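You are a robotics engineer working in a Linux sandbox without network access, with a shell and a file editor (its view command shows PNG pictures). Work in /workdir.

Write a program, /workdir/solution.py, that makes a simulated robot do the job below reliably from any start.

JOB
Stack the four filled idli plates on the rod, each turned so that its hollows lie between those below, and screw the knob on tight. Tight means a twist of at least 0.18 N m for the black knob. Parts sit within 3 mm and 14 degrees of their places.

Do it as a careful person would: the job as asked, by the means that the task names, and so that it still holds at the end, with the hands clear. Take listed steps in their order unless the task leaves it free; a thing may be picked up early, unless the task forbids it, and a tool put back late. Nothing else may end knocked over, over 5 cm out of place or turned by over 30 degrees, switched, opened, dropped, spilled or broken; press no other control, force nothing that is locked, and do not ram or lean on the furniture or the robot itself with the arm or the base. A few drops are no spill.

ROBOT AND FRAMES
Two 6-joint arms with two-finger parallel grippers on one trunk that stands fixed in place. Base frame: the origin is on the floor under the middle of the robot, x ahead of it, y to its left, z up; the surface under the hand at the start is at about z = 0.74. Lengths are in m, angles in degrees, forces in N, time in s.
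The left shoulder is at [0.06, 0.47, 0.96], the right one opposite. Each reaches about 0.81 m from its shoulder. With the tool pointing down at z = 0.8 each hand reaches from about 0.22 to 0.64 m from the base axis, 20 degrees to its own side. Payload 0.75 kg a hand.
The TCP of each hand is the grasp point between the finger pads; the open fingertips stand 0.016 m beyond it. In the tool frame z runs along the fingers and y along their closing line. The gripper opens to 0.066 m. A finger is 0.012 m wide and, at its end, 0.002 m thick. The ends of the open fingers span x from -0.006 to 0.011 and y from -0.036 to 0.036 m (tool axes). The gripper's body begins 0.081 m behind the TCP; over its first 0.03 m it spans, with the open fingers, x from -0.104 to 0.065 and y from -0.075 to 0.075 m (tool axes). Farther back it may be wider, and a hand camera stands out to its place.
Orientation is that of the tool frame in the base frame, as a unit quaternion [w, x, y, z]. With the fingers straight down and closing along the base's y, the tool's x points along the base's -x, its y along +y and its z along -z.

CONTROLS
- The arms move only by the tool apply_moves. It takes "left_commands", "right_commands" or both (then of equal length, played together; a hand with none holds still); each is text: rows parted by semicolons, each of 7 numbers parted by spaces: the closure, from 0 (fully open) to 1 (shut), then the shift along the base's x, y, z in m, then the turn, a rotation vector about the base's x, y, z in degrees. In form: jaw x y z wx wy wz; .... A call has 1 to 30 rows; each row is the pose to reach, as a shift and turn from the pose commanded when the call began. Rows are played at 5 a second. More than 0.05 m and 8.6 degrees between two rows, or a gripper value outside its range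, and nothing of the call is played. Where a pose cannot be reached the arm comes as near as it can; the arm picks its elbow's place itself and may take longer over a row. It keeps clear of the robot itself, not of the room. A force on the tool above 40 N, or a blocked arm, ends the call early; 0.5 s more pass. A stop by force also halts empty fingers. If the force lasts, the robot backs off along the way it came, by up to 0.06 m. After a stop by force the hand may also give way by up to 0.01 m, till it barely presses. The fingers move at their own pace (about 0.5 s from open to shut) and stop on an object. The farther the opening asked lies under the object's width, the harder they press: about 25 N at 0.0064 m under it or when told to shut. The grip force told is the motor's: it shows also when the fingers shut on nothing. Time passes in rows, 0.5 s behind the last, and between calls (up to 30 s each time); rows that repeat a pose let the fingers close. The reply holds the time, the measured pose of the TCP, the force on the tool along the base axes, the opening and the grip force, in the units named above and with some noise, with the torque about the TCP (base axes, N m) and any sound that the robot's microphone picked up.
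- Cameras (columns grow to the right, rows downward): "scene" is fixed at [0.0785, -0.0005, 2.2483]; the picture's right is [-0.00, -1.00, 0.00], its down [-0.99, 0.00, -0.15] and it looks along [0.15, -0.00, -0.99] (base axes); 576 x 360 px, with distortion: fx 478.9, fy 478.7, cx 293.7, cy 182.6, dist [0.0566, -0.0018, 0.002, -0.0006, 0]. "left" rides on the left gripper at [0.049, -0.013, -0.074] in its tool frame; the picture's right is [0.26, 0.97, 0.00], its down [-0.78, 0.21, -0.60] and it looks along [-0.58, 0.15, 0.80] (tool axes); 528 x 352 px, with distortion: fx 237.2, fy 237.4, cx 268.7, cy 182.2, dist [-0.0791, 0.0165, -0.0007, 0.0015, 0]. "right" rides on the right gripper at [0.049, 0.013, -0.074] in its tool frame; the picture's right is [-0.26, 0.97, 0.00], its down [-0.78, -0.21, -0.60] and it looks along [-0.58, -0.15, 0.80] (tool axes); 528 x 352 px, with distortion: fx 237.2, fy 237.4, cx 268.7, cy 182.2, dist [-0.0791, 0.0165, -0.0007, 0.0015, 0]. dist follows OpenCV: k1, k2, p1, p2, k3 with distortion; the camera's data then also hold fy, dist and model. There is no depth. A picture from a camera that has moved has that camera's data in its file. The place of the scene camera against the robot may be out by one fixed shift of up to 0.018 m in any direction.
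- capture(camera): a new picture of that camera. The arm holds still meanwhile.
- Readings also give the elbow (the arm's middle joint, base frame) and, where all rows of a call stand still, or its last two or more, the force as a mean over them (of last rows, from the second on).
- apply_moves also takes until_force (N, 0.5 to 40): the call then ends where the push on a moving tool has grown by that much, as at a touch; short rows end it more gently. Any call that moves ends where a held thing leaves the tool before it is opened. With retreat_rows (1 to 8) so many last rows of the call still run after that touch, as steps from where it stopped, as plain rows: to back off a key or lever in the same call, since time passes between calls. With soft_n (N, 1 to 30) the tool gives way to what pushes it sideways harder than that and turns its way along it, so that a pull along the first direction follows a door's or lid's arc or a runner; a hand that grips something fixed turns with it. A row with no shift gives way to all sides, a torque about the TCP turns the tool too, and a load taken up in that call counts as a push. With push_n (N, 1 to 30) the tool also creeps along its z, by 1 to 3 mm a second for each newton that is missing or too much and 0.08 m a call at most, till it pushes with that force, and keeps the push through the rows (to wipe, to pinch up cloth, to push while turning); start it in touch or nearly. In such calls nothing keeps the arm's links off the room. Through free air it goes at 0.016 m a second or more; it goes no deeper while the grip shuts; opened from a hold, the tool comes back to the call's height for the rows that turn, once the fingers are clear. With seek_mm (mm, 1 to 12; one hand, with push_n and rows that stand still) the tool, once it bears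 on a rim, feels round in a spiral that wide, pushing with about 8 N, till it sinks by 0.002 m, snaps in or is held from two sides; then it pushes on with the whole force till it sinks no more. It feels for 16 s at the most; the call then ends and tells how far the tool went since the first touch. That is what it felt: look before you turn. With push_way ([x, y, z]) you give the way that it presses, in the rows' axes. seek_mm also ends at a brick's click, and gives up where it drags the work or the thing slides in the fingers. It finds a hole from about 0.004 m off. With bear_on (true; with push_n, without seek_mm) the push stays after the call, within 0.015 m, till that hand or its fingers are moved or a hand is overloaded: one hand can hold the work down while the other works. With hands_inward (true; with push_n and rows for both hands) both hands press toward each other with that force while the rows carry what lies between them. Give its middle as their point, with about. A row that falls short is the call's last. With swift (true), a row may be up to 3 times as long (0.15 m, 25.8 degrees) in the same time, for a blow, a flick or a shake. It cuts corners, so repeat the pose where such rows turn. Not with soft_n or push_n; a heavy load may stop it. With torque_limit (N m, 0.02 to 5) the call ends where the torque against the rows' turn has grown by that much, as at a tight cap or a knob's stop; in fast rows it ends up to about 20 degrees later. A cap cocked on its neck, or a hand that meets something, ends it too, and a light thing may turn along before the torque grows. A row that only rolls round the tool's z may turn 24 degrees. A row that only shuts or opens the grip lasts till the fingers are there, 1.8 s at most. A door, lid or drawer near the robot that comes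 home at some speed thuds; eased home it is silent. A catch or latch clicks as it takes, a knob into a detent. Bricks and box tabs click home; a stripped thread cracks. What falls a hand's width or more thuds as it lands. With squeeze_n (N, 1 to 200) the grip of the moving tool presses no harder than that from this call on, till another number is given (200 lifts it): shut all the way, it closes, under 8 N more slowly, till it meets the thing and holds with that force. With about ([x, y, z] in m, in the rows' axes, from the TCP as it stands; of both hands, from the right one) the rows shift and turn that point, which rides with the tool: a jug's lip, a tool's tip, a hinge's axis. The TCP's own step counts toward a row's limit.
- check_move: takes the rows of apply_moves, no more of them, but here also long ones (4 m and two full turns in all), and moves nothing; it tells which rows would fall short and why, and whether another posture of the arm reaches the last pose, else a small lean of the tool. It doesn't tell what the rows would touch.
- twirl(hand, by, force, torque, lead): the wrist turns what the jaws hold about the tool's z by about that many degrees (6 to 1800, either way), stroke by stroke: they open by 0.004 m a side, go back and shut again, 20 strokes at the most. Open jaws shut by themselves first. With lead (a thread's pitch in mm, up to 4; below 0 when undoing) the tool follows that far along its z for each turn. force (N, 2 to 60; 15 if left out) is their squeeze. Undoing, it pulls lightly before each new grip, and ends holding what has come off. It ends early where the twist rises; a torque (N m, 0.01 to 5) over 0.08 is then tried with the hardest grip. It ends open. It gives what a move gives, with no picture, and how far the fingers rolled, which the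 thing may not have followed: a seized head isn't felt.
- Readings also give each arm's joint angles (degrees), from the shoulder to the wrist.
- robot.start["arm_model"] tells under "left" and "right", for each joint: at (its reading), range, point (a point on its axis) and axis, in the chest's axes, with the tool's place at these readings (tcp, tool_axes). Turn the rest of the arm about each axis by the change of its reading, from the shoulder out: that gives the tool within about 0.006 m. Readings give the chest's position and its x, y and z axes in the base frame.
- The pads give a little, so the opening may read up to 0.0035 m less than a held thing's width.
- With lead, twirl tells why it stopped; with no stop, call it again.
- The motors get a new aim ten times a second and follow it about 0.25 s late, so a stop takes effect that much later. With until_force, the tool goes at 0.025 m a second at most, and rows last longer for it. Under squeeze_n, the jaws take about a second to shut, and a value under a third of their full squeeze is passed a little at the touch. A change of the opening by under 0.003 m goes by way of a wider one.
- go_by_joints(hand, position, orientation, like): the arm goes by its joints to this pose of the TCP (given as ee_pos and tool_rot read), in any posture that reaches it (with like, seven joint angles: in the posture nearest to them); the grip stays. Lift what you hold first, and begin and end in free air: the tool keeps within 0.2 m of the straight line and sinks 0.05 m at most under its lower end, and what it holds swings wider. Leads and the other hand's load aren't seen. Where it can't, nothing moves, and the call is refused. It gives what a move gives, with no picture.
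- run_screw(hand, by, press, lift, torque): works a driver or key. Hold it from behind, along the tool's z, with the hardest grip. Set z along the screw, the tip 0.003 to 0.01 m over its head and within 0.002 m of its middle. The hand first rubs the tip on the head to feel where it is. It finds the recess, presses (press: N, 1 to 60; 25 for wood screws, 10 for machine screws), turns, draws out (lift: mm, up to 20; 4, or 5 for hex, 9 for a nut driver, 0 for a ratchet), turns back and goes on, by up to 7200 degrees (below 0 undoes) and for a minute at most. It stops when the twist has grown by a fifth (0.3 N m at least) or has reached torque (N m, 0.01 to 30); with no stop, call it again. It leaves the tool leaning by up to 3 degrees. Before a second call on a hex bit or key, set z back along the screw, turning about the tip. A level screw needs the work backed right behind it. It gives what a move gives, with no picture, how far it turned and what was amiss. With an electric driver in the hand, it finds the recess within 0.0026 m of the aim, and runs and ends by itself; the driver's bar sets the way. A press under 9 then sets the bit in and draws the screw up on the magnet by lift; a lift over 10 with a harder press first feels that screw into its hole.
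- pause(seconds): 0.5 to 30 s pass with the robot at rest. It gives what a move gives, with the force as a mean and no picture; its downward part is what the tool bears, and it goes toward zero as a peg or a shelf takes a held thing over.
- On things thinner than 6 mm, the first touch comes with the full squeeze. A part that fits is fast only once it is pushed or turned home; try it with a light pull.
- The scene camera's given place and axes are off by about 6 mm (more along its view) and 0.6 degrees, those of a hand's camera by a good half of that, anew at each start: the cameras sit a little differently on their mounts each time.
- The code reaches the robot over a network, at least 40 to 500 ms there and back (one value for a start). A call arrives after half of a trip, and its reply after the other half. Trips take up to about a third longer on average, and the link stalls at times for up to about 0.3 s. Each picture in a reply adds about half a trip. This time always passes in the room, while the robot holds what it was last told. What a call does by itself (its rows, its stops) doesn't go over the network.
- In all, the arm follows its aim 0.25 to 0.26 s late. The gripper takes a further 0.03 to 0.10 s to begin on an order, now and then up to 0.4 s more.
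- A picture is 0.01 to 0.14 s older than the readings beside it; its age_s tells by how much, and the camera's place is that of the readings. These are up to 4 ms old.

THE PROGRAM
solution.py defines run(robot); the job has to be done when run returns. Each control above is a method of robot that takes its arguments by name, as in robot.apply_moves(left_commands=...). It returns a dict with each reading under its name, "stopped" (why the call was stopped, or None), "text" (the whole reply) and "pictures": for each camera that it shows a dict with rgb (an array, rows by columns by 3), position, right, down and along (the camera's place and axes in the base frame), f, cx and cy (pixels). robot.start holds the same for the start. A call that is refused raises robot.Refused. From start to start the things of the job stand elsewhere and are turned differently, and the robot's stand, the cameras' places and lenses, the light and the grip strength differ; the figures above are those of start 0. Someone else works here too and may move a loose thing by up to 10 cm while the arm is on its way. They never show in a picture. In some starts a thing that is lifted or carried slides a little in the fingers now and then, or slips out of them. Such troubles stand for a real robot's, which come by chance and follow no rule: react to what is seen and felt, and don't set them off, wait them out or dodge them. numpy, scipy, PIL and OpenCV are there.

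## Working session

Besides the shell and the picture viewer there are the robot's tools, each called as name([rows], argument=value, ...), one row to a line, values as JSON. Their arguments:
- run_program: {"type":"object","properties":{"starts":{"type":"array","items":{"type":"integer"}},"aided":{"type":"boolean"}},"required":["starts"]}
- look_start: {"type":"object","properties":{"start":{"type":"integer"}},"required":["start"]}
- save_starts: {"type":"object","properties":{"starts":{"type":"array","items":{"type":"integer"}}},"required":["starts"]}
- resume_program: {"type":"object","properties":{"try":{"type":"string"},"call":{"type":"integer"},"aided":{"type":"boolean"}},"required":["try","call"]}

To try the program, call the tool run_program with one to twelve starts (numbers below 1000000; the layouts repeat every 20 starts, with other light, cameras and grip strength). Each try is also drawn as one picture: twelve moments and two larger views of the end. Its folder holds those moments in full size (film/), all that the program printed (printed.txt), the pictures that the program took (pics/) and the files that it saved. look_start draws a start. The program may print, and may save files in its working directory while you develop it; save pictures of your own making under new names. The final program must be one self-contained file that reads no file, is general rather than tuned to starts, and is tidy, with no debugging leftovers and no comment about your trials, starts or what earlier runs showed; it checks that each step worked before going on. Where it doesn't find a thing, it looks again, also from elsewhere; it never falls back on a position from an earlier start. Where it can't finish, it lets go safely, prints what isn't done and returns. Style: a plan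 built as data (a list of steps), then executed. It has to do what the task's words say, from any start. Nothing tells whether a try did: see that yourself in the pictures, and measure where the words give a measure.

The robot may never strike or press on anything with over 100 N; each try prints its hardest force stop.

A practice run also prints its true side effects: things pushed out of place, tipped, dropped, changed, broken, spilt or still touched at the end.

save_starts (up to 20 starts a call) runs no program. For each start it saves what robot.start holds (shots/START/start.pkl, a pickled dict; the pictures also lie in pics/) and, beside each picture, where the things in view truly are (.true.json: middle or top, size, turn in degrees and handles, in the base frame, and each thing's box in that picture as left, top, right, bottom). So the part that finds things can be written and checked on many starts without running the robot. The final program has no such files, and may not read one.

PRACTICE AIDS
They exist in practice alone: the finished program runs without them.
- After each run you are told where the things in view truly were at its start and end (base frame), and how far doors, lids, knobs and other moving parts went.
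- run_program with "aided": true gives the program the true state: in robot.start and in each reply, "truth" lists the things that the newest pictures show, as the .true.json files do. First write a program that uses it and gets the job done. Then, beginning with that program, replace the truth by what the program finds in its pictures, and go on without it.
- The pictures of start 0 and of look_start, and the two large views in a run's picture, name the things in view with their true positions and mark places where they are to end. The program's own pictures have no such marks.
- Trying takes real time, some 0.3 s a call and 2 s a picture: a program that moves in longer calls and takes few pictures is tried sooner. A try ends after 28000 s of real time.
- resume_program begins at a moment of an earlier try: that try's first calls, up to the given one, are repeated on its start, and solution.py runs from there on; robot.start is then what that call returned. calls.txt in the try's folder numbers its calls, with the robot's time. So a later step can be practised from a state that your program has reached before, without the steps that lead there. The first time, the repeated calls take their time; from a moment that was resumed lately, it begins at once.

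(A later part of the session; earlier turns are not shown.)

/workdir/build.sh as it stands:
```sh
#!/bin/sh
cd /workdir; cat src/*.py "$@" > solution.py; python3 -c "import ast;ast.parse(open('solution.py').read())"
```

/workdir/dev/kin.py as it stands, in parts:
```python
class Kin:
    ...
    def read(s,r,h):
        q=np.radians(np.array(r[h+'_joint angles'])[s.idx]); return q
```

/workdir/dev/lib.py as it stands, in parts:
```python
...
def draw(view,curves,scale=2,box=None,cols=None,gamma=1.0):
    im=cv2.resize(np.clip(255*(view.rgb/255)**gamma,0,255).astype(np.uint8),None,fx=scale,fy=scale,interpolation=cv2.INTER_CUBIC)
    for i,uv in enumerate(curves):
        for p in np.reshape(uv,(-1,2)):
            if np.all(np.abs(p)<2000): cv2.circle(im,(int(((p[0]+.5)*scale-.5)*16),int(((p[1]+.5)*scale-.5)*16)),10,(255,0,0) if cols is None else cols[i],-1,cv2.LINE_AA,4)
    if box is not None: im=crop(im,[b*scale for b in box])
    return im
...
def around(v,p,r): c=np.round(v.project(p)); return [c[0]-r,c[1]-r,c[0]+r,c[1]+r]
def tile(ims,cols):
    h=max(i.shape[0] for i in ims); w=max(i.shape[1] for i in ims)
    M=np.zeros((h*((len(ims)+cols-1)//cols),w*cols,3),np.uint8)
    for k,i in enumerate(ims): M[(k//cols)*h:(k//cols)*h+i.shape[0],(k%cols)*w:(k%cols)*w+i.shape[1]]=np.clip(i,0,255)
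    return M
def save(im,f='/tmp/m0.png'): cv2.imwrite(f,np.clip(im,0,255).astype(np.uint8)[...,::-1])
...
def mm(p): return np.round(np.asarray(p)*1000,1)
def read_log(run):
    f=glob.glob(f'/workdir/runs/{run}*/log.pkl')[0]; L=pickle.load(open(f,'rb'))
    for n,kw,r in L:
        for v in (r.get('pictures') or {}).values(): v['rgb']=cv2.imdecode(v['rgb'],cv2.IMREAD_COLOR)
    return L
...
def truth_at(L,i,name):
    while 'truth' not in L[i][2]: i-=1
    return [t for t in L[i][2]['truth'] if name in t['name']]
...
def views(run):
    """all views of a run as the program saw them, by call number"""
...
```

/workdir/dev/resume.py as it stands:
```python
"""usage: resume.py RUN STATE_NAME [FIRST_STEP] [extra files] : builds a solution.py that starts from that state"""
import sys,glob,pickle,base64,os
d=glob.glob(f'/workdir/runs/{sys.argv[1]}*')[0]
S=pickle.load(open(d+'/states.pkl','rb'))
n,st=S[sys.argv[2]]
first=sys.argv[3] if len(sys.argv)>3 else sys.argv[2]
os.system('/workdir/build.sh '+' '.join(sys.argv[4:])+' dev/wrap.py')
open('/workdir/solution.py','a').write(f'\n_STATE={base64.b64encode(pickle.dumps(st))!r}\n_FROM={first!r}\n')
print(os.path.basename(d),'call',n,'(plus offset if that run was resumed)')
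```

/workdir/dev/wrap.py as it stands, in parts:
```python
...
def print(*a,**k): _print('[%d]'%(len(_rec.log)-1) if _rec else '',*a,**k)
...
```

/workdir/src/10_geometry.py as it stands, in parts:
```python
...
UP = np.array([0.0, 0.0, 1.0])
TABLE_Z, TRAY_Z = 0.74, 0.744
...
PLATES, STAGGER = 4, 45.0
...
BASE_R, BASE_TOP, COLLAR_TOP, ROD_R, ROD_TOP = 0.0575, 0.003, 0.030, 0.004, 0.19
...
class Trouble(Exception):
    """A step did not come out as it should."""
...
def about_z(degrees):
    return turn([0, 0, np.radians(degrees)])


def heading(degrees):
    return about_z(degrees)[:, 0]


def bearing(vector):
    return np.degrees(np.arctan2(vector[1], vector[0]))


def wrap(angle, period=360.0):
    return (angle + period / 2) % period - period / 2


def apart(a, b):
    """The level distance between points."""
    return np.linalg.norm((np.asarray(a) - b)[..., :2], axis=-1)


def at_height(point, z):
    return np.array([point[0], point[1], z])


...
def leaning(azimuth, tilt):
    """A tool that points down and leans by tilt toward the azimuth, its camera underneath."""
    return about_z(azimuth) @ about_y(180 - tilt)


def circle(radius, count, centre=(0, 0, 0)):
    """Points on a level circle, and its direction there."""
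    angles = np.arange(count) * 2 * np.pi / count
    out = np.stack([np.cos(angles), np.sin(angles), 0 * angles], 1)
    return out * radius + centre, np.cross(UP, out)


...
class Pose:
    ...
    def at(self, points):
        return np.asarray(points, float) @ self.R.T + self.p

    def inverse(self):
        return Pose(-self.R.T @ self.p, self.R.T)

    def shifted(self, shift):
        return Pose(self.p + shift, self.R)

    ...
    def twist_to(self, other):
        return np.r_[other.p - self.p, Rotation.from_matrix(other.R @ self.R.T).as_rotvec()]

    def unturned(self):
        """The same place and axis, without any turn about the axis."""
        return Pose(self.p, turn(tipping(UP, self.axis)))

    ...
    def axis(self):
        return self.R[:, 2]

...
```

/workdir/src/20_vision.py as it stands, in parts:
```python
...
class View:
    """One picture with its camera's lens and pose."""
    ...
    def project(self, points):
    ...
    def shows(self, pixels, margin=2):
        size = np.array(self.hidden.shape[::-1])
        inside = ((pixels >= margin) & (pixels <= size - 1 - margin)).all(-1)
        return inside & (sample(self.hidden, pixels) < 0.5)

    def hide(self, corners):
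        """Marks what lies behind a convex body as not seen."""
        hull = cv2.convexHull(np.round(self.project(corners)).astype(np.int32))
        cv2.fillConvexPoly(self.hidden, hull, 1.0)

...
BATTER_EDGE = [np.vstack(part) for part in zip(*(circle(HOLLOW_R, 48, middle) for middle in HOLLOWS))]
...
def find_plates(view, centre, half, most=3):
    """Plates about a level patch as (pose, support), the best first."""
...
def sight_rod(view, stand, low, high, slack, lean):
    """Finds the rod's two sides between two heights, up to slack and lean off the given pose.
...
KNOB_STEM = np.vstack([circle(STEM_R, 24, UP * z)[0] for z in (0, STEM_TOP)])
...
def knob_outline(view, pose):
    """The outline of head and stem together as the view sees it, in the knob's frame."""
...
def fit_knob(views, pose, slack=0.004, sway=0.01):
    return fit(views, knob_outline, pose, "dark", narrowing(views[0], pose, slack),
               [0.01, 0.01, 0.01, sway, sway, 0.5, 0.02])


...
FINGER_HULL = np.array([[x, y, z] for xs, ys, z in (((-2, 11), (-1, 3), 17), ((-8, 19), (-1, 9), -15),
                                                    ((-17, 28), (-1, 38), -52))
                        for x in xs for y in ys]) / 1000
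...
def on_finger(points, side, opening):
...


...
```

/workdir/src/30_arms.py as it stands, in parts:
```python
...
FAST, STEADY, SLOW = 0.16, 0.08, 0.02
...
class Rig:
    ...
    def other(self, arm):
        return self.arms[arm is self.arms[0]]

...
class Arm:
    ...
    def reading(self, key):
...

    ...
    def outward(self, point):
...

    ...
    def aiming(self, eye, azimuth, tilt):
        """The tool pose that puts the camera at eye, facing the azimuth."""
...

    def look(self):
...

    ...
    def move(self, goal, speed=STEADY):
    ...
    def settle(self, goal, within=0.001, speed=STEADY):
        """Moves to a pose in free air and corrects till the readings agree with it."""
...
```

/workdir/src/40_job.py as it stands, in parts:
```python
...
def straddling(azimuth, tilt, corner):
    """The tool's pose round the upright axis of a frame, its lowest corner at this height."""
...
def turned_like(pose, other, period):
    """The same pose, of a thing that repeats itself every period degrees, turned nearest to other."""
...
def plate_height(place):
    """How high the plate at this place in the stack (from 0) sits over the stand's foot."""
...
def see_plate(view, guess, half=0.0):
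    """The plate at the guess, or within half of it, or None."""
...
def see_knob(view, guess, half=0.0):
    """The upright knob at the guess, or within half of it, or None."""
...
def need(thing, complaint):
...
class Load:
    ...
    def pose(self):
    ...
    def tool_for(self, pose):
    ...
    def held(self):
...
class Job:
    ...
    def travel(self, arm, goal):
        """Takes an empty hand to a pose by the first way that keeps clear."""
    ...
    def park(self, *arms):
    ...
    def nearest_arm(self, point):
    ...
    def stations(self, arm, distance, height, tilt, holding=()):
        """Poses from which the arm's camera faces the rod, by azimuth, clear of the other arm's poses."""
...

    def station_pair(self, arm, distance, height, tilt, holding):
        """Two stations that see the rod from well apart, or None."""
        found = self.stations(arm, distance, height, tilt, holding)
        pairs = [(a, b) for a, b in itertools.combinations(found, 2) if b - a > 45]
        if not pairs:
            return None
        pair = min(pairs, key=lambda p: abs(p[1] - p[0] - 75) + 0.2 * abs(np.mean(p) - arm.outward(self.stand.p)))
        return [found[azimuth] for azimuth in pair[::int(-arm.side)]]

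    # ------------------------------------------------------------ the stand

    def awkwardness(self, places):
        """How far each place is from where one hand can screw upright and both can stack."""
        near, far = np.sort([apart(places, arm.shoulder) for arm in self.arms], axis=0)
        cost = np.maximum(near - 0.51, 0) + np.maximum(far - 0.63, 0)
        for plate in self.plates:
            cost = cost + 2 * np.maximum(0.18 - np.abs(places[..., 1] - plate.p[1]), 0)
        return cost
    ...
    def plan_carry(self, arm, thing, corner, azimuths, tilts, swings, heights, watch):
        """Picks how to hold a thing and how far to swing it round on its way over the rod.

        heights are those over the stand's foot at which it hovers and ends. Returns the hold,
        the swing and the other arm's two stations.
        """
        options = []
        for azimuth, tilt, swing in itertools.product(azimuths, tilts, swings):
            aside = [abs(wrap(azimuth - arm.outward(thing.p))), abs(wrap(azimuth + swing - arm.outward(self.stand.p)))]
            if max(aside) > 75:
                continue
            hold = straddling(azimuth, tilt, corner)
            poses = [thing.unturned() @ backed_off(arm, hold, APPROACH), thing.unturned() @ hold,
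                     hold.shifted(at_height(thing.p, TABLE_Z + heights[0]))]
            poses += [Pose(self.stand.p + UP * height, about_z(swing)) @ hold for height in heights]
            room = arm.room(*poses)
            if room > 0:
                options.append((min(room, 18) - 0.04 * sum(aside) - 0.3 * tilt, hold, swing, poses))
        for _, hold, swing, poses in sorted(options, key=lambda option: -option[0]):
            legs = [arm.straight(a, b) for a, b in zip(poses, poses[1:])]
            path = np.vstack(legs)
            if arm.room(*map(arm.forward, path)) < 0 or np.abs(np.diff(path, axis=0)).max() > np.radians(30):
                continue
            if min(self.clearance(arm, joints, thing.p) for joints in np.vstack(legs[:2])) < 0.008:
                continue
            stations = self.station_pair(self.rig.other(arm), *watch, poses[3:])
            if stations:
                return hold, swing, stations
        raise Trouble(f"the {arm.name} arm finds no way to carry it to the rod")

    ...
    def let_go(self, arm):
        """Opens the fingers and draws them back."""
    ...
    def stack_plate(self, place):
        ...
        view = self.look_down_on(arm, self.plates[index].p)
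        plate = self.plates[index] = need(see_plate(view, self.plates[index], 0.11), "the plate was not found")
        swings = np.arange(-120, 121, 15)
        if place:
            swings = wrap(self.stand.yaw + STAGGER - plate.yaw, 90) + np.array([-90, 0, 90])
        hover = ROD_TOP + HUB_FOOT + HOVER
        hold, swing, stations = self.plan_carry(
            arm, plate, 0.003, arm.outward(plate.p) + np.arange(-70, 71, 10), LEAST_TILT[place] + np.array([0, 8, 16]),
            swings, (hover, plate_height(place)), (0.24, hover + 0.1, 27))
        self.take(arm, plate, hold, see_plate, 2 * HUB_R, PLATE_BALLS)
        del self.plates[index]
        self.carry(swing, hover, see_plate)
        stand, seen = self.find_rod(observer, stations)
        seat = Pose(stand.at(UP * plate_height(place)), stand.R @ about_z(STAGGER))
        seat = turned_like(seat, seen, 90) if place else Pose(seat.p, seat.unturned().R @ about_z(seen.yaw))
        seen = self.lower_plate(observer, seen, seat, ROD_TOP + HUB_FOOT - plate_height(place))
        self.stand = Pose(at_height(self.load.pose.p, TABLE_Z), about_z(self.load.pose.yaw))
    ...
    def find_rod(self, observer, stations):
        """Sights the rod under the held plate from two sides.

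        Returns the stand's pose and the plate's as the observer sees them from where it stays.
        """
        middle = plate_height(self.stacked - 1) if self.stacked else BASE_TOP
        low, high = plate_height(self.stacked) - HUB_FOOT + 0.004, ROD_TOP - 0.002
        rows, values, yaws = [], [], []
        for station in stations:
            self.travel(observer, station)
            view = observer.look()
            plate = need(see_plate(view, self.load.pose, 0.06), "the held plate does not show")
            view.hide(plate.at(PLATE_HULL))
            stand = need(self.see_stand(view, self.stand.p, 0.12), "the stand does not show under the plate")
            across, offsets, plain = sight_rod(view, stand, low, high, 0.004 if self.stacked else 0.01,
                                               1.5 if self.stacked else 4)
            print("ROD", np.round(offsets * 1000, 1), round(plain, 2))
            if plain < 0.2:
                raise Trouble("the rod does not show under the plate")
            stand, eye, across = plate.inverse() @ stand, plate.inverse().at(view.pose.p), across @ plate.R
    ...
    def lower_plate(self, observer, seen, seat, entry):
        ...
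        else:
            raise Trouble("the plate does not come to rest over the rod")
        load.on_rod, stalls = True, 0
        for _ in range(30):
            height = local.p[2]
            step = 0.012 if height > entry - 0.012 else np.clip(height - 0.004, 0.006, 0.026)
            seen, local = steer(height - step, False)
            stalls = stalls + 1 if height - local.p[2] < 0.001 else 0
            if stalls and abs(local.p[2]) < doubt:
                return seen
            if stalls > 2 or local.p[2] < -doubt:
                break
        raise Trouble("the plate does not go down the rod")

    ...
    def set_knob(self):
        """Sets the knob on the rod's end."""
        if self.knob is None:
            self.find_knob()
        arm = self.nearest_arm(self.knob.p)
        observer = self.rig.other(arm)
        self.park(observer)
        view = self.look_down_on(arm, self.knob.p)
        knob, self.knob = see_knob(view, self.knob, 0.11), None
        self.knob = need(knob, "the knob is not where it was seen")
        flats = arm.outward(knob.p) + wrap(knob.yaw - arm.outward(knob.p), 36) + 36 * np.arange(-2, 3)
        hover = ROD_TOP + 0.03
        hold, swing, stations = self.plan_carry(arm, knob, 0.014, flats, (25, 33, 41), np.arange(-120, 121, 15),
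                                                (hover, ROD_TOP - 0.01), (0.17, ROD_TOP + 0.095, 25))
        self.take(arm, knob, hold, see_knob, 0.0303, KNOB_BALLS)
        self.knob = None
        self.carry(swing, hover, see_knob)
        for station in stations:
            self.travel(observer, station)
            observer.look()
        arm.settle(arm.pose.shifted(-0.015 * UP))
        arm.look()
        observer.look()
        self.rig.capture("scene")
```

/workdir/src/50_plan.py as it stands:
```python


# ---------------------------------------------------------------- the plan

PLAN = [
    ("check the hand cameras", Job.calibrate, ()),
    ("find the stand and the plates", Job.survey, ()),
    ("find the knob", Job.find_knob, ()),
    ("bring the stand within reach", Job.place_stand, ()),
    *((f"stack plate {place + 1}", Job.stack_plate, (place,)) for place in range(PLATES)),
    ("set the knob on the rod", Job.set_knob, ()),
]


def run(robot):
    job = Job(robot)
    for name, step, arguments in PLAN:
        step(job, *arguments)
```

```bash
cd /workdir && cat > /tmp/a.py <<'E'
exec(open('/workdir/dev/lib.py').read())
L,V,job=views('012')
arm=job.arms[1]; obs=job.arms[0]
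hover=ROD_TOP+0.03
L2=read_log('011_start4'); v0=View(L2[0][2]['pictures']['left'])
def share(pose):
    v0.pose=pose@obs.mount; v0.hidden[:]=0
    for side in (-1,1): v0.hide(pose.at(on_finger(FINGER_HULL,side,0.066)))
    return round(v0.shows(v0.project(BATTER_EDGE[0]+job.stand.p+UP*plate_height(3))).mean(),2), v0.shows(v0.project(KNOB_STEM+job.stand.p+UP*0.2)).mean()
for tilt,d in ((25,0),(33,0),(33,-20),(33,20),(41,0)):
    az=arm.outward(job.stand.p)+d; hold=straddling(az,tilt,0.014)
    ps=[Pose(job.stand.p+UP*h)@hold for h in (hover,ROD_TOP-0.01)]
    print('hold',tilt,round(az))
    for D,H,T in ((0.17,0.07,10),(0.17,0.09,15),(0.18,0.08,18),(0.19,0.09,22),(0.2,0.08,20),(0.2,0.11,27),(0.22,0.08,20),(0.22,0.1,25)):
        S=job.stations(obs,D,ROD_TOP+H,T,ps)
        print('   ',D,H,T,[round(wrap(a-az)) for a in S],share(obs.aiming(job.stand.p+UP*(ROD_TOP+H)-D*heading(-50),-50,T)))
E
python3 /tmp/a.py
```

```text
hold 25 59
    0.17 0.07 10 [] (np.float64(0.93), np.float64(1.0))
    0.17 0.09 15 [] (np.float64(0.92), np.float64(1.0))
    0.18 0.08 18 [] (np.float64(0.94), np.float64(1.0))
    0.19 0.09 22 [] (np.float64(0.97), np.float64(1.0))
    0.2 0.08 20 [] (np.float64(0.95), np.float64(1.0))
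    0.2 0.11 27 [] (np.float64(1.0), np.float64(1.0))
    0.22 0.08 20 [-122] (np.float64(0.99), np.float64(1.0))
    0.22 0.1 25 [-142, -132, -122, -112, -102] (np.float64(1.0), np.float64(1.0))
hold 33 59
    0.17 0.07 10 [] (np.float64(0.93), np.float64(1.0))
    0.17 0.09 15 [] (np.float64(0.92), np.float64(1.0))
    0.18 0.08 18 [] (np.float64(0.94), np.float64(1.0))
    0.19 0.09 22 [] (np.float64(0.97), np.float64(1.0))
    0.2 0.08 20 [] (np.float64(0.95), np.float64(1.0))
    0.2 0.11 27 [-112, -102, -92] (np.float64(1.0), np.float64(1.0))
    0.22 0.08 20 [-172, -162, -152, -142, -132, -122, -112] (np.float64(0.99), np.float64(1.0))
    0.22 0.1 25 [-172, -162, -152, -142, -132, -122, -112, -102, -92] (np.float64(1.0), np.float64(1.0))
hold 33 39
    0.17 0.07 10 [] (np.float64(0.93), np.float64(1.0))
    0.17 0.09 15 [] (np.float64(0.92), np.float64(1.0))
    0.18 0.08 18 [] (np.float64(0.94), np.float64(1.0))
    0.19 0.09 22 [] (np.float64(0.97), np.float64(1.0))
    0.2 0.08 20 [] (np.float64(0.95), np.float64(1.0))
    0.2 0.11 27 [-112, -102, -92] (np.float64(1.0), np.float64(1.0))
    0.22 0.08 20 [-152, -142, -132, -122, -112] (np.float64(0.99), np.float64(1.0))
    0.22 0.1 25 [-152, -142, -132, -122, -112, -102, -92] (np.float64(1.0), np.float64(1.0))
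hold 33 79
    0.17 0.07 10 [] (np.float64(0.93), np.float64(1.0))
    0.17 0.09 15 [] (np.float64(0.92), np.float64(1.0))
    0.18 0.08 18 [] (np.float64(0.94), np.float64(1.0))
    0.19 0.09 22 [] (np.float64(0.97), np.float64(1.0))
    0.2 0.08 20 [] (np.float64(0.95), np.float64(1.0))
    0.2 0.11 27 [-112, -102, -92] (np.float64(1.0), np.float64(1.0))
    0.22 0.08 20 [168, 178, -172, -162, -152, -142, -132, -122, -112] (np.float64(0.99), np.float64(1.0))
    0.22 0.1 25 [168, 178, -172, -162, -152, -142, -132, -122, -112, -102, -92] (np.float64(1.0), np.float64(1.0))
hold 41 59
    0.17 0.07 10 [] (np.float64(0.93), np.float64(1.0))
    0.17 0.09 15 [] (np.float64(0.92), np.float64(1.0))
    0.18 0.08 18 [] (np.float64(0.94), np.float64(1.0))
    0.19 0.09 22 [-172, -162] (np.float64(0.97), np.float64(1.0))
    0.2 0.08 20 [-172, -162, -152, -142, -132] (np.float64(0.95), np.float64(1.0))
    0.2 0.11 27 [-172, -162, -152, -142, -132, -122, -112, -102, -92, -82] (np.float64(1.0), np.float64(1.0))
    0.22 0.08 20 [-172, -162, -152, -142, -132, -122, -112, -102] (np.float64(0.99), np.float64(1.0))
    0.22 0.1 25 [-172, -162, -152, -142, -132, -122, -112, -102, -92, -82] (np.float64(1.0), np.float64(1.0))
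```

```bash
cd /workdir && python3 - <<'E'
f='src/40_job.py'; s=open(f).read()
old=s[s.index("    def station_pair("):s.index("    # ------------------------------------------------------------ the stand")]
new='''    def station_pair(self, arm, holding):
        """Two stations that see a hovering plate and the rod from well apart, or None."""
        found = self.stations(arm, 0.24, ROD_TOP + 0.16, 27, holding)
        pairs = [(a, b) for a, b in itertools.combinations(found, 2) if b - a > 45]
        if not pairs:
            return None
        pair = min(pairs, key=lambda p: abs(p[1] - p[0] - 75) + 0.2 * abs(np.mean(p) - arm.outward(self.stand.p)))
        return [found[azimuth] for azimuth in pair[::int(-arm.side)]]

    def side_station(self, arm, holding):
        """A station that sees the rod's tip at right angles to the other hand's camera, or None."""
        sight = bearing(self.stand.p - holding[0].at(self.rig.other(arm).mount.p))
        for distance in (0.215, 0.24):
            found = self.stations(arm, distance, ROD_TOP + 0.1, 25, holding)
            skew, azimuth = min(((abs(abs(wrap(a - sight)) - 90), a) for a in found), default=(90, 0))
            if skew < 25:
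                return found[azimuth]
        return None

'''
s=s.replace(old,new)
s=s.replace("stations = self.station_pair(self.rig.other(arm), *watch, poses[3:])","stations = watch(self.rig.other(arm), poses[3:])")
s=s.replace('''the swing and the other arm's two stations.''','''the swing and the stations that watch finds for the other arm.''')
s=s.replace("(0.24, hover + 0.1, 27))","self.station_pair)")
s=s.replace('''        hold, swing, stations = self.plan_carry(arm, knob, 0.014, flats, (25, 33, 41), np.arange(-120, 121, 15),
                                                (hover, ROD_TOP - 0.01), (0.17, ROD_TOP + 0.095, 25))''','''        hold, swing, station = self.plan_carry(arm, knob, 0.014, flats, (25, 33, 41), np.arange(-120, 121, 15),
                                               (hover, ROD_TOP - 0.01), self.side_station)''')
s=s.replace('''        for station in stations:
            self.travel(observer, station)
            observer.look()
        arm.settle(arm.pose.shifted(-0.015 * UP))''','''        self.travel(observer, station)
        observer.look()
        arm.settle(arm.pose.shifted(-0.015 * UP))''')
s=s.replace('''            if stalls and abs(local.p[2]) < doubt:''','''            if abs(local.p[2]) < (doubt if stalls else 0.001 * bool(self.stacked)):''')
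open(f,'w').write(s)
E
python3 dev/resume.py 011_start4 end "set the knob on the rod"
```

```text
011_start4 call 282 (plus offset if that run was resumed)
```

resume_program(try="011_start4", call=282, aided=true)

```text
start 4: the program ran to its end; ended at 465 s after 43 calls; force stops 0; side effects: idli knob is still touched; picture: runs/013_start4/film.png
truly, at the start (base frame, m): idli stand rod middle [0.519, 0.038, 0.835], turned -97.0 degrees; idli plate middle [0.368, 0.448, 0.762], turned 103.0 degrees; idli plate middle [0.379, 0.249, 0.762], turned 125.0 degrees; idli plate middle [0.393, -0.171, 0.762], turned 156.0 degrees; idli plate middle [0.403, -0.37, 0.762], turned 114.0 degrees; black knob middle [0.326, -0.274, 0.76], turned 93.0 degrees; long brown tray middle [0.398, -0.271, 0.746], turned -87.0 degrees; long green tray middle [0.374, 0.349, 0.746], turned -87.0 degrees
truly, at the end (base frame, m): idli stand rod middle [0.374, 0.059, 0.835], turned -97.0 degrees; idli plate middle [0.374, 0.059, 0.824], turned 87.0 degrees; idli plate middle [0.374, 0.059, 0.788], turned 138.0 degrees; idli plate middle [0.374, 0.059, 0.86], turned 133.0 degrees; idli plate middle [0.373, 0.059, 0.896], turned 87.0 degrees; black knob middle [0.375, 0.057, 0.97], turned 46.0 degrees; long green tray middle [0.374, 0.348, 0.746], turned -87.0 degrees; long brown tray middle [0.398, -0.271, 0.746], turned -87.0 degrees
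[0] == set the knob on the rod 406.8
```

```bash
cd /workdir && cat > /tmp/a.py <<'E'
exec(open('/workdir/dev/lib.py').read())
L,V,job=views('013')
print([(i,v.camera) for i,v in V.items()])
print(truth_at(L,len(L)-1,'knob'))
ks=[i for i in V if V[i].camera!='scene']
save(tile([draw(V[i],[],scale=1) for i in ks[-12:]],3))
E
python3 /tmp/a.py
```

```text
[(3, 'right'), (5, 'right'), (7, 'right'), (9, 'right'), (13, 'right'), (15, 'right'), (20, 'right'), (22, 'right'), (25, 'right'), (30, 'right'), (32, 'left'), (41, 'right'), (42, 'left'), (43, 'scene')]
[{'name': 'black knob', 'centre': [0.375, 0.057, 0.97], 'size': [0.032, 0.032, 0.033], 'yaw': 46.0, 'tilt': 3, 'foot_top_z': [0.952, 0.988]}]
```

View /tmp/m0.png

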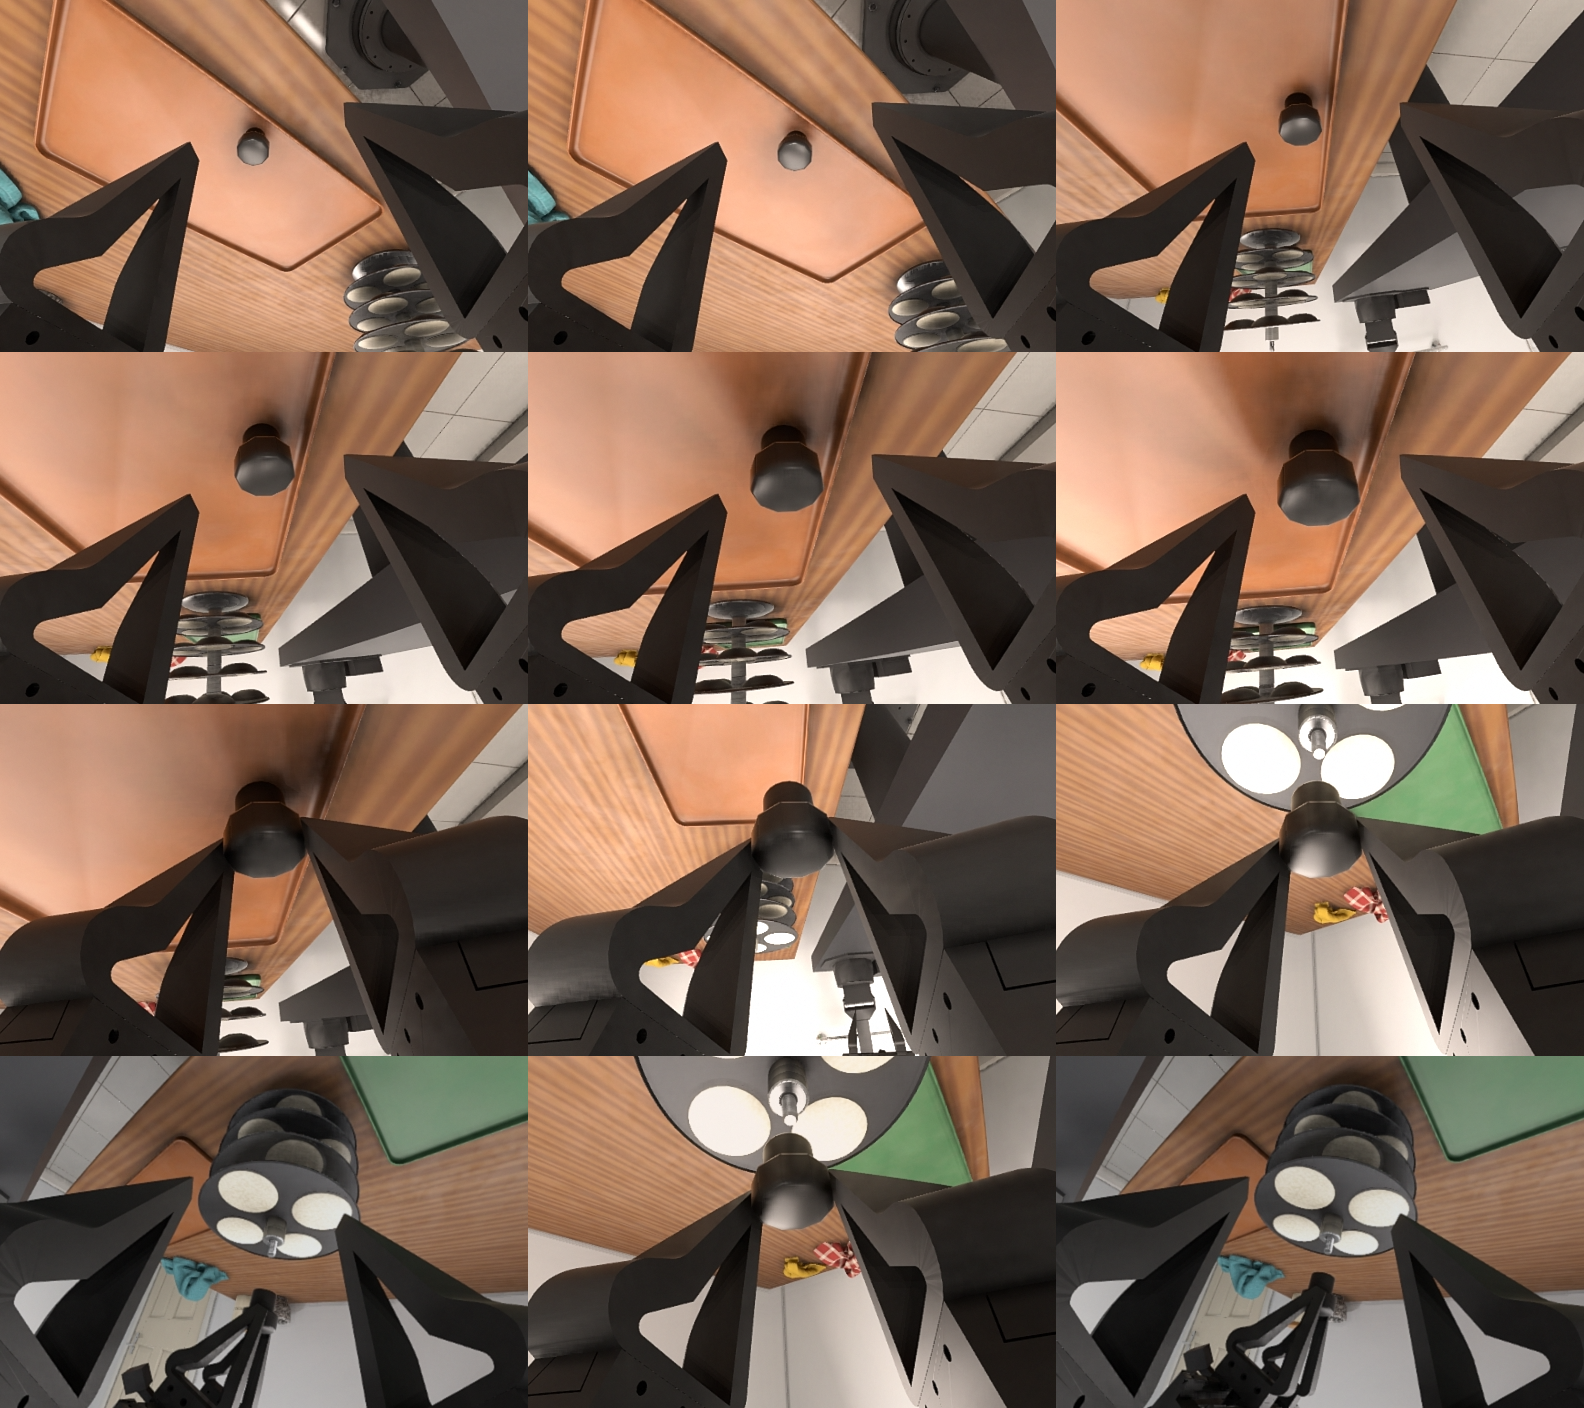

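```bash
cd /workdir && cat > /tmp/a.py <<'E'
exec(open('/workdir/dev/lib.py').read())
L,V,job=views('013')
top=job.stand.shifted(UP*plate_height(3))
ims=[]
for a,b in ((30,32),(41,42)):
    h,o=V[a],V[b]
    ph=find_plates(h,top.p,0.03); po=find_plates(o,top.p,0.03)
    print([(mm(p.p),round(s,2),round(p.yaw%90,1),np.round(np.degrees(p.axis[:2]),1)) for p,s in ph+po])
    ph=ph[0][0]; po=turned_like(po[0][0],ph,90)
    o.pose=ph@po.inverse()@o.pose
    for side in (-1,1): o.hide(h.tool.at(on_finger(FINGER_HULL,side,0.0303)))
    stand=Pose(ph.at(-UP*plate_height(3)),ph.R)
    for v in (h,o): print('rod',sight_rod(v,stand,0.177,0.188,0.002,0))
    g=h.tool@straddling(0,41,0.014).inverse()
    k=see_knob(h,g); print('single',mm(stand.inverse().at(k.p)),np.degrees((stand.R.T@k.axis)[:2]))
    for vs in ([h],[h,o]):
        k2,s=fit_knob(vs,k,0.003,0.1); print('fit',mm(stand.inverse().at(k2.p)),np.degrees((stand.R.T@k2.axis)[:2]),s)
    print('in world axes',mm(k2.p-stand.at(UP*ROD_TOP)))
    for v,r in ((h,100),(o,42)):
        ims.append(draw(v,[v.project(k2.at(knob_outline(v,k2)[0])),v.project(stand.at(circle(0.004,12,UP*0.19)[0])),v.project(ph.at(BATTER_EDGE[0])),v.project(stand.at(circle(0.0105,24,UP*0.174)[0]))],scale=round(336/r,1),box=around(v,(k2.p+UP*0.02+stand.at(UP*0.18))/2,r),gamma=0.7))
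save(tile(ims,2))
E
python3 /tmp/a.py
```

```text
[(array([367.9,  50.6, 892.1]), np.float64(0.84), np.float64(86.7), array([ 3.5, -0. ])), (array([345.7, 141.5, 894.2]), np.float64(0.34), np.float64(30.5), array([3.7, 0.1])), (array([464.5,  38.8, 887.6]), np.float64(0.3), np.float64(80.0), array([3.3, 0. ])), (array([372.8,  58.2, 892.2]), np.float64(0.97), np.float64(83.5), array([-2.8, -2. ]))]
rod (array([-0.8 ,  0.6 ,  0.05]), array([0., 0.]), np.float32(0.6291962))
rod (array([ 0.65,  0.76, -0.04]), array([0., 0.]), np.float32(0.5538001))Traceback (most recent call last):
  File "/tmp/a.py", line 15, in <module>
    k=see_knob(h,g); print('single',mm(stand.inverse().at(k.p)),np.degrees((stand.R.T@k.axis)[:2]))
                                                          ^^^
AttributeError: 'NoneType' object has no attribute 'p'
```

```bash
cd /workdir && sed -i 's/    k=see_knob(h,g);/    print(h.tool.tilt,g.tilt,[round(fit_knob([h],Pose(g.p,about_z(y)))[1],2) for y in (0,12,24)]); k=max([fit_knob([h],Pose(g.p,about_z(y))) for y in (0,12,24)],key=lambda f:f[1])[0];/' /tmp/a.py && python3 /tmp/a.py
```

```text
[(array([367.9,  50.6, 892.1]), np.float64(0.84), np.float64(86.7), array([ 3.5, -0. ])), (array([345.7, 141.5, 894.2]), np.float64(0.34), np.float64(30.5), array([3.7, 0.1])), (array([464.5,  38.8, 887.6]), np.float64(0.3), np.float64(80.0), array([3.3, 0. ])), (array([372.8,  58.2, 892.2]), np.float64(0.97), np.float64(83.5), array([-2.8, -2. ]))]
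rod (array([-0.8 ,  0.6 ,  0.05]), array([0., 0.]), np.float32(0.6291962))
rod (array([ 0.65,  0.76, -0.04]), array([0., 0.]), np.float32(0.5538001))
155.55400732316969 16.556203567898347 [np.float64(0.57), np.float64(0.71), np.float64(0.69)]
single [ -0.8  -3.5 224.3] [-0.46  3.3 ]
fit [ -0.5  -3.5 224.2] [-1.33  3.12] 0.7578947368421053
fit [ -1.7  -2.8 225.8] [-0.92  3.43] 0.5735492577597842
in world axes [ 4.9 -1.9 35.5]
[(array([368.8,  50.3, 892.3]), np.float64(0.81), np.float64(86.5), array([3.5, 0. ])), (array([467.3,  44.2, 884.9]), np.float64(0.31), np.float64(85.9), array([ 3.7, -0. ])), (array([373.1,  58.2, 892. ]), np.float64(0.97), np.float64(83.5), array([-2.8, -2.1]))]
rod (array([-0.8 ,  0.6 ,  0.05]), array([0., 0.]), np.float32(0.60549474))
rod (array([ 0.65,  0.76, -0.04]), array([0., 0.]), np.float32(0.49246907))
155.32506937380344 16.337447734939126 [np.float64(0.72), np.float64(0.66), np.float64(0.66)]
single [ -0.9  -2.5 213.2] [-0.65  3.4 ]
fit [ -0.5  -2.5 213. ] [-1.64  3.18] 0.7684210526315789
fit [ -1.   -2.3 213.6] [-1.64  3.42] 0.6533333333333333
in world axes [ 3.6 -1.1 23.4]
```

View /tmp/m0.png

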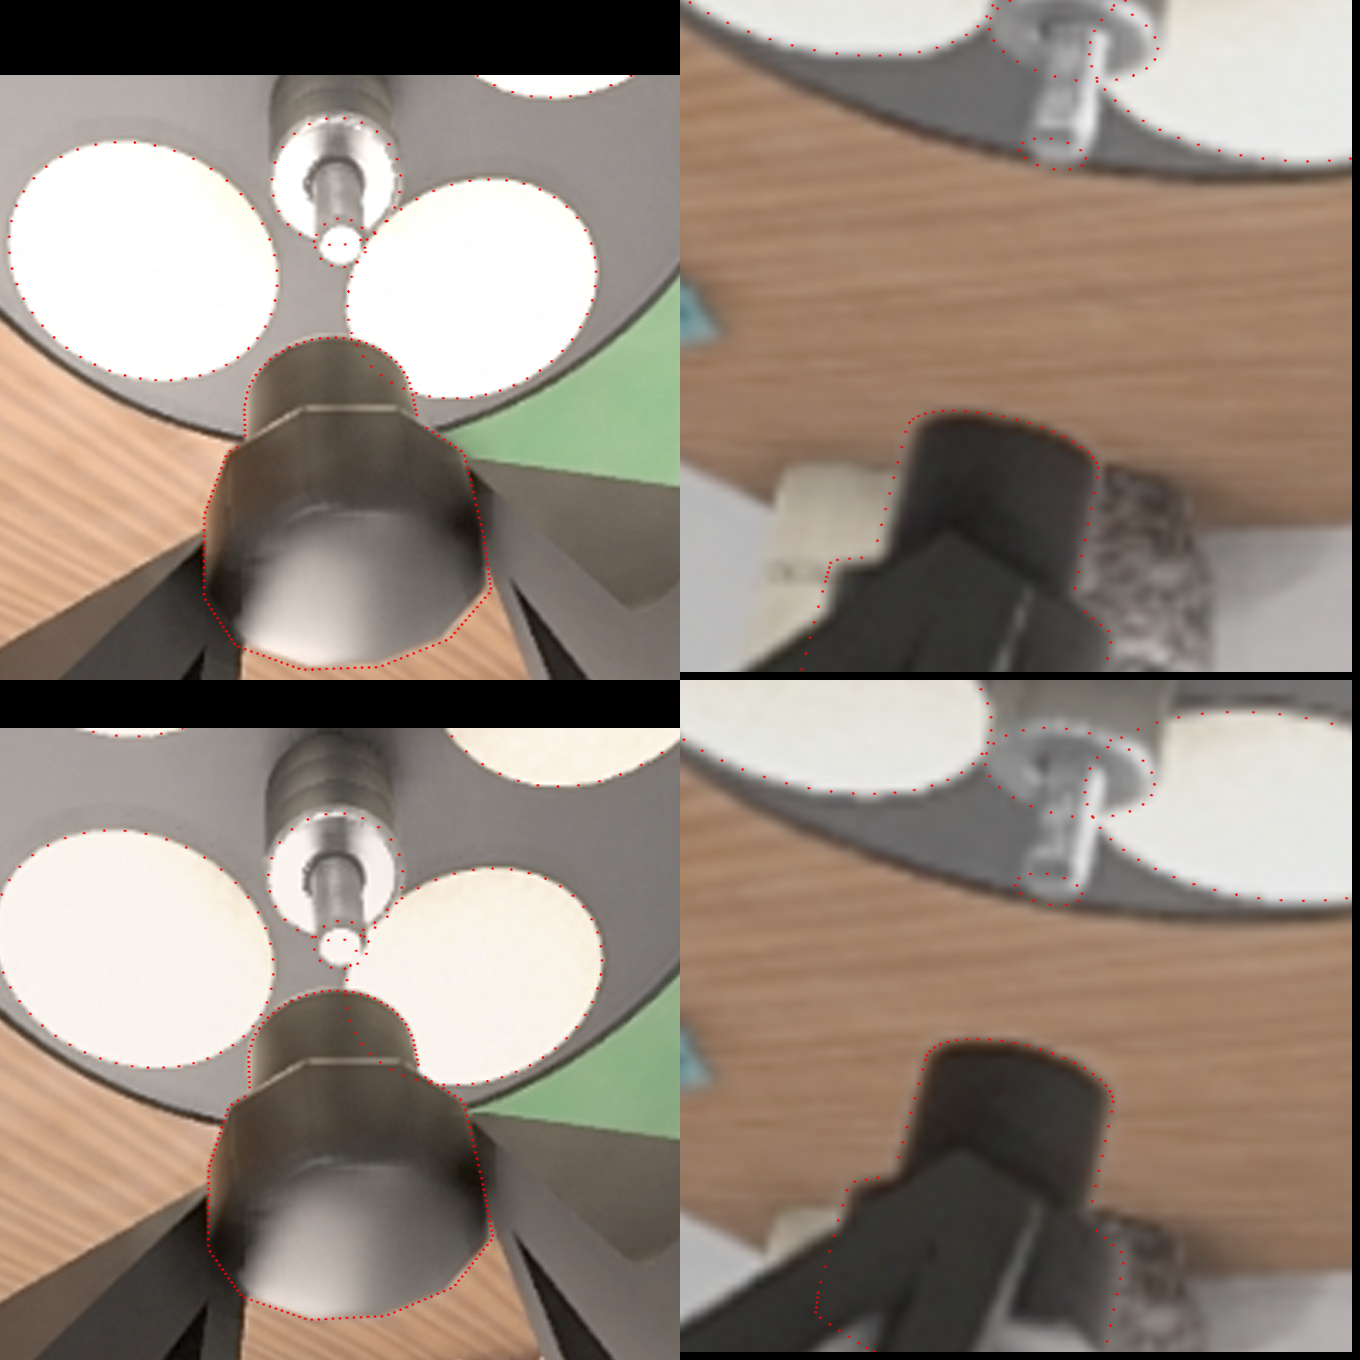

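```bash
cd /workdir && python3 - <<'E'
f='src/40_job.py'; s=open(f).read()
old=s[s.index("        self.travel(observer, station)\n        observer.look()"):]
new='''        self.travel(observer, station)
        self.lower_knob(observer)
        self.knob_on = True
        self.let_go(arm)
        stand, knob = self.see_top(observer.look())
        local = stand.inverse() @ need(knob, "the knob does not show on the rod")
        print("KNOB", np.round(local.p * 1000, 1), round(local.tilt, 1))

    def see_top(self, view):
        """The full stand's pose by its top plate, and the pose of the knob on it or None."""
        height = UP * plate_height(PLATES - 1)
        plate = need(see_plate(view, self.stand.shifted(height), 0.05), "the top plate does not show")
        stand = Pose(plate.at(-height), plate.R)
        return stand, see_knob(view, Pose(stand.at(UP * (ROD_TOP - 0.01)), stand.R))

    def lower_knob(self, observer):
        """Steers the held knob onto the rod, by what both hand cameras see of it over the top plate."""
        load, arm = self.load, self.load.arm
        height = UP * plate_height(PLATES - 1)

        def measure():
            views = [arm.look(), observer.look()]
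            plates = [need(see_plate(view, self.stand.shifted(height), 0.12), "the top plate does not show")
                      for view in views]
            views[1].pose = plates[0] @ turned_like(plates[1], plates[0], 90).inverse() @ views[1].pose
            for side in (-1, 1):
                views[1].hide(views[0].tool.at(on_finger(FINGER_HULL, side, arm.reading("opening"))))
            knob, support = fit_knob(views, views[0].tool @ load.grip, 0.003, 0.05)
            if support < 0.35 or not load.held():
                raise Trouble("the knob does not show in the fingers")
            load.grip = views[0].tool.inverse() @ knob
            self.stand = Pose(at_height(plates[0].p, TABLE_Z), about_z(plates[0].yaw))
            return Pose(plates[0].at(-height), plates[0].R), knob, views

        def steer(level, free):
            tip = stand @ Pose(offset + UP * level)
            goal = load.tool_for(Pose(tip.p, tip.unturned().R @ about_z(load.pose.yaw)))
            arm.settle(goal, 0.0008, 2 * SLOW) if free else arm.move(goal, SLOW)
            now, knob, _ = measure()
            local = (now @ Pose(offset)).inverse() @ knob
            print("  knob %.1f" % (level * 1000), np.round(local.p * 1000, 1), round(local.tilt, 1), arm.reading("wrist_force"))
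            return now, local

        stand, _, views = measure()
        sights = [sight_rod(view, stand, ROD_TOP - 0.013, ROD_TOP - 0.002, 0.0012, 0) for view in views]
        offset = np.linalg.solve([across @ stand.R for across, _, _ in sights] + [UP],
                                 [offsets.mean() for _, offsets, _ in sights] + [ROD_TOP])
        print("  tip", np.round(offset * 1000, 1), [round(plain, 2) for _, _, plain in sights])
        stand, local = steer(0.012, True)
        for _ in range(4):
            for _ in range(6):
                stand, local = steer(0.003, True)
                if apart(local.p, 0) < 0.001 and local.tilt < 1.5:
                    break
            stalls = 0
            while stalls < 3:
                level = local.p[2]
                stand, local = steer(level - (0.002 if stalls else 0.006), False)
                stalls += level - local.p[2] < 0.001
                if local.p[2] < -0.005 and (stalls or local.p[2] < -0.007):
                    return
            arm.move(arm.pose.shifted(0.008 * UP), SLOW)
            stand = measure()[0]
        raise Trouble("the knob does not go onto the rod")

    def reach_over_knob(self, arm):
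        """Brings the open fingers round the knob's head, the wrist's roll axis along the rod."""
        azimuth = arm.outward(self.stand.p)
        stand = self.stand
        self.travel(arm, Pose(stand.at(UP * (ROD_TOP + 0.085)), leaning(azimuth, 0)))
        for above in (0.04, 0.012, 0, 0, 0, 0):
            stand, knob = self.see_top(arm.look())
            level = (stand.inverse() @ need(knob, "the knob does not show on the rod")).p[2]
            goal = Pose(stand.at(UP * (level + 0.027 + above)), stand.unturned().R @ leaning(azimuth, 0))
            error = arm.pose.twist_to(goal)
            print("  over", np.round(error[:3] * 1000, 1), np.round(np.degrees(error[3:]), 1), np.round((stand.inverse() @ knob).p * 1000, 1))
            if not above and np.linalg.norm(error[:3]) < 0.0015:
                break
            arm.settle(goal, 0.002 if above else 0.001, 2 * SLOW)

    def screw_knob(self):
        arm = self.nearest_arm(self.stand.p)
        self.park(self.rig.other(arm))
        self.reach_over_knob(arm)
'''
s=s.replace(old,new)
open(f,'w').write(s)
f='src/50_plan.py'; s=open(f).read()
s=s.replace('''Job.set_knob, ()),
''','''Job.set_knob, ()),
    ("screw the knob tight", Job.screw_knob, ()),
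''')
open(f,'w').write(s)
E
python3 dev/resume.py 011_start4 end "set the knob on the rod"
```

```text
011_start4 call 282 (plus offset if that run was resumed)
```

resume_program(try="011_start4", call=282, aided=true)

```text
start 4: the program ran to its end; ended at 547 s after 125 calls; force stops 0; side effects: none; picture: runs/014_start4/film.png
truly, at the start (base frame, m): idli stand rod middle [0.519, 0.038, 0.835], turned -97.0 degrees; idli plate middle [0.368, 0.448, 0.762], turned 103.0 degrees; idli plate middle [0.379, 0.249, 0.762], turned 125.0 degrees; idli plate middle [0.393, -0.171, 0.762], turned 156.0 degrees; idli plate middle [0.403, -0.37, 0.762], turned 114.0 degrees; black knob middle [0.326, -0.274, 0.76], turned 93.0 degrees; long brown tray middle [0.398, -0.271, 0.746], turned -87.0 degrees; long green tray middle [0.374, 0.349, 0.746], turned -87.0 degrees
truly, at the end (base frame, m): idli stand rod middle [0.374, 0.059, 0.835], turned -97.0 degrees; idli plate middle [0.374, 0.06, 0.824], turned 87.0 degrees; idli plate middle [0.374, 0.059, 0.788], turned 138.0 degrees; idli plate middle [0.374, 0.059, 0.86], turned 133.0 degrees; idli plate middle [0.373, 0.059, 0.896], turned 87.0 degrees; black knob middle [0.374, 0.059, 0.938], turned 45.0 degrees; long green tray middle [0.374, 0.348, 0.746], turned -87.0 degrees; long brown tray middle [0.398, -0.271, 0.746], turned -87.0 degrees
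[0] == set the knob on the rod 406.8
[30]   tip [  0.4   0.6 190. ] [np.float32(0.65), np.float32(0.55)]
[40]   knob 12.0 [-2.8  3.8 11.8] 0.8 [8.1, 13.1, 2.8]
[45]   knob 3.0 [-1.9  0.5  5.2] 0.4 [-10.6, -17.8, -4.4]
[55]   knob 3.0 [-0.5  0.9  3.3] 0.6 [-1.9, -3.2, -6.2]
[65]   knob 3.0 [-1.3  0.6  1. ] 0.5 [8.9, 12.3, 3.8]
[75]   knob 3.0 [-1.6  0.7  2.3] 0.3 [-2.2, -2.5, -2.3]
[85]   knob 3.0 [1.4 0.6 4.7] 0.3 [3.6, 4.0, 4.6]
[89]   knob 3.0 [-0.6  0.5  4.1] 0.3 [-2.5, -5.4, -4.6]
[92]   knob -1.9 [-1.   3.3 -0. ] 0.2 [12.6, 18.0, 5.6]
[95]   knob -6.0 [-1.   3.2 -0. ] 1.1 [12.4, 18.8, 6.7]
[98]   knob -2.0 [-3.4 -0.9  0.3] 0.2 [-12.7, -17.3, -4.7]
[101]   knob -1.7 [-1.2  1.1 -1.2] 1.5 [-12.6, -18.1, -5.0]
[104]   knob -3.2 [ 0.4 -0.2 -3. ] 1.1 [-11.5, -19.2, -4.3]
[107]   knob -5.0 [ 0.1  0.2 -8.7] 0.7 [11.4, 16.3, 5.5]
[111] KNOB [  5.   -2.7 179. ] 0.5
[111] == screw the knob tight 527.5
[114]   over [  6.6  10.3 -23. ] [ 1.3 -2.7 -0.2] [  1.1   0.  178.3]
[119]   over [ -0.2   0.8 -28.8] [0.3 0.3 0. ] [  1.2  -0.4 178.5]
[122]   over [  0.4  -2.1 -10.7] [ 0.  -0.2 -0.2] [  1.2  -0.3 179.7]
[125]   over [-0.3 -0.3 -0.5] [ 0.3  0.1 -0. ] [  1.2  -0.2 179.8]
```

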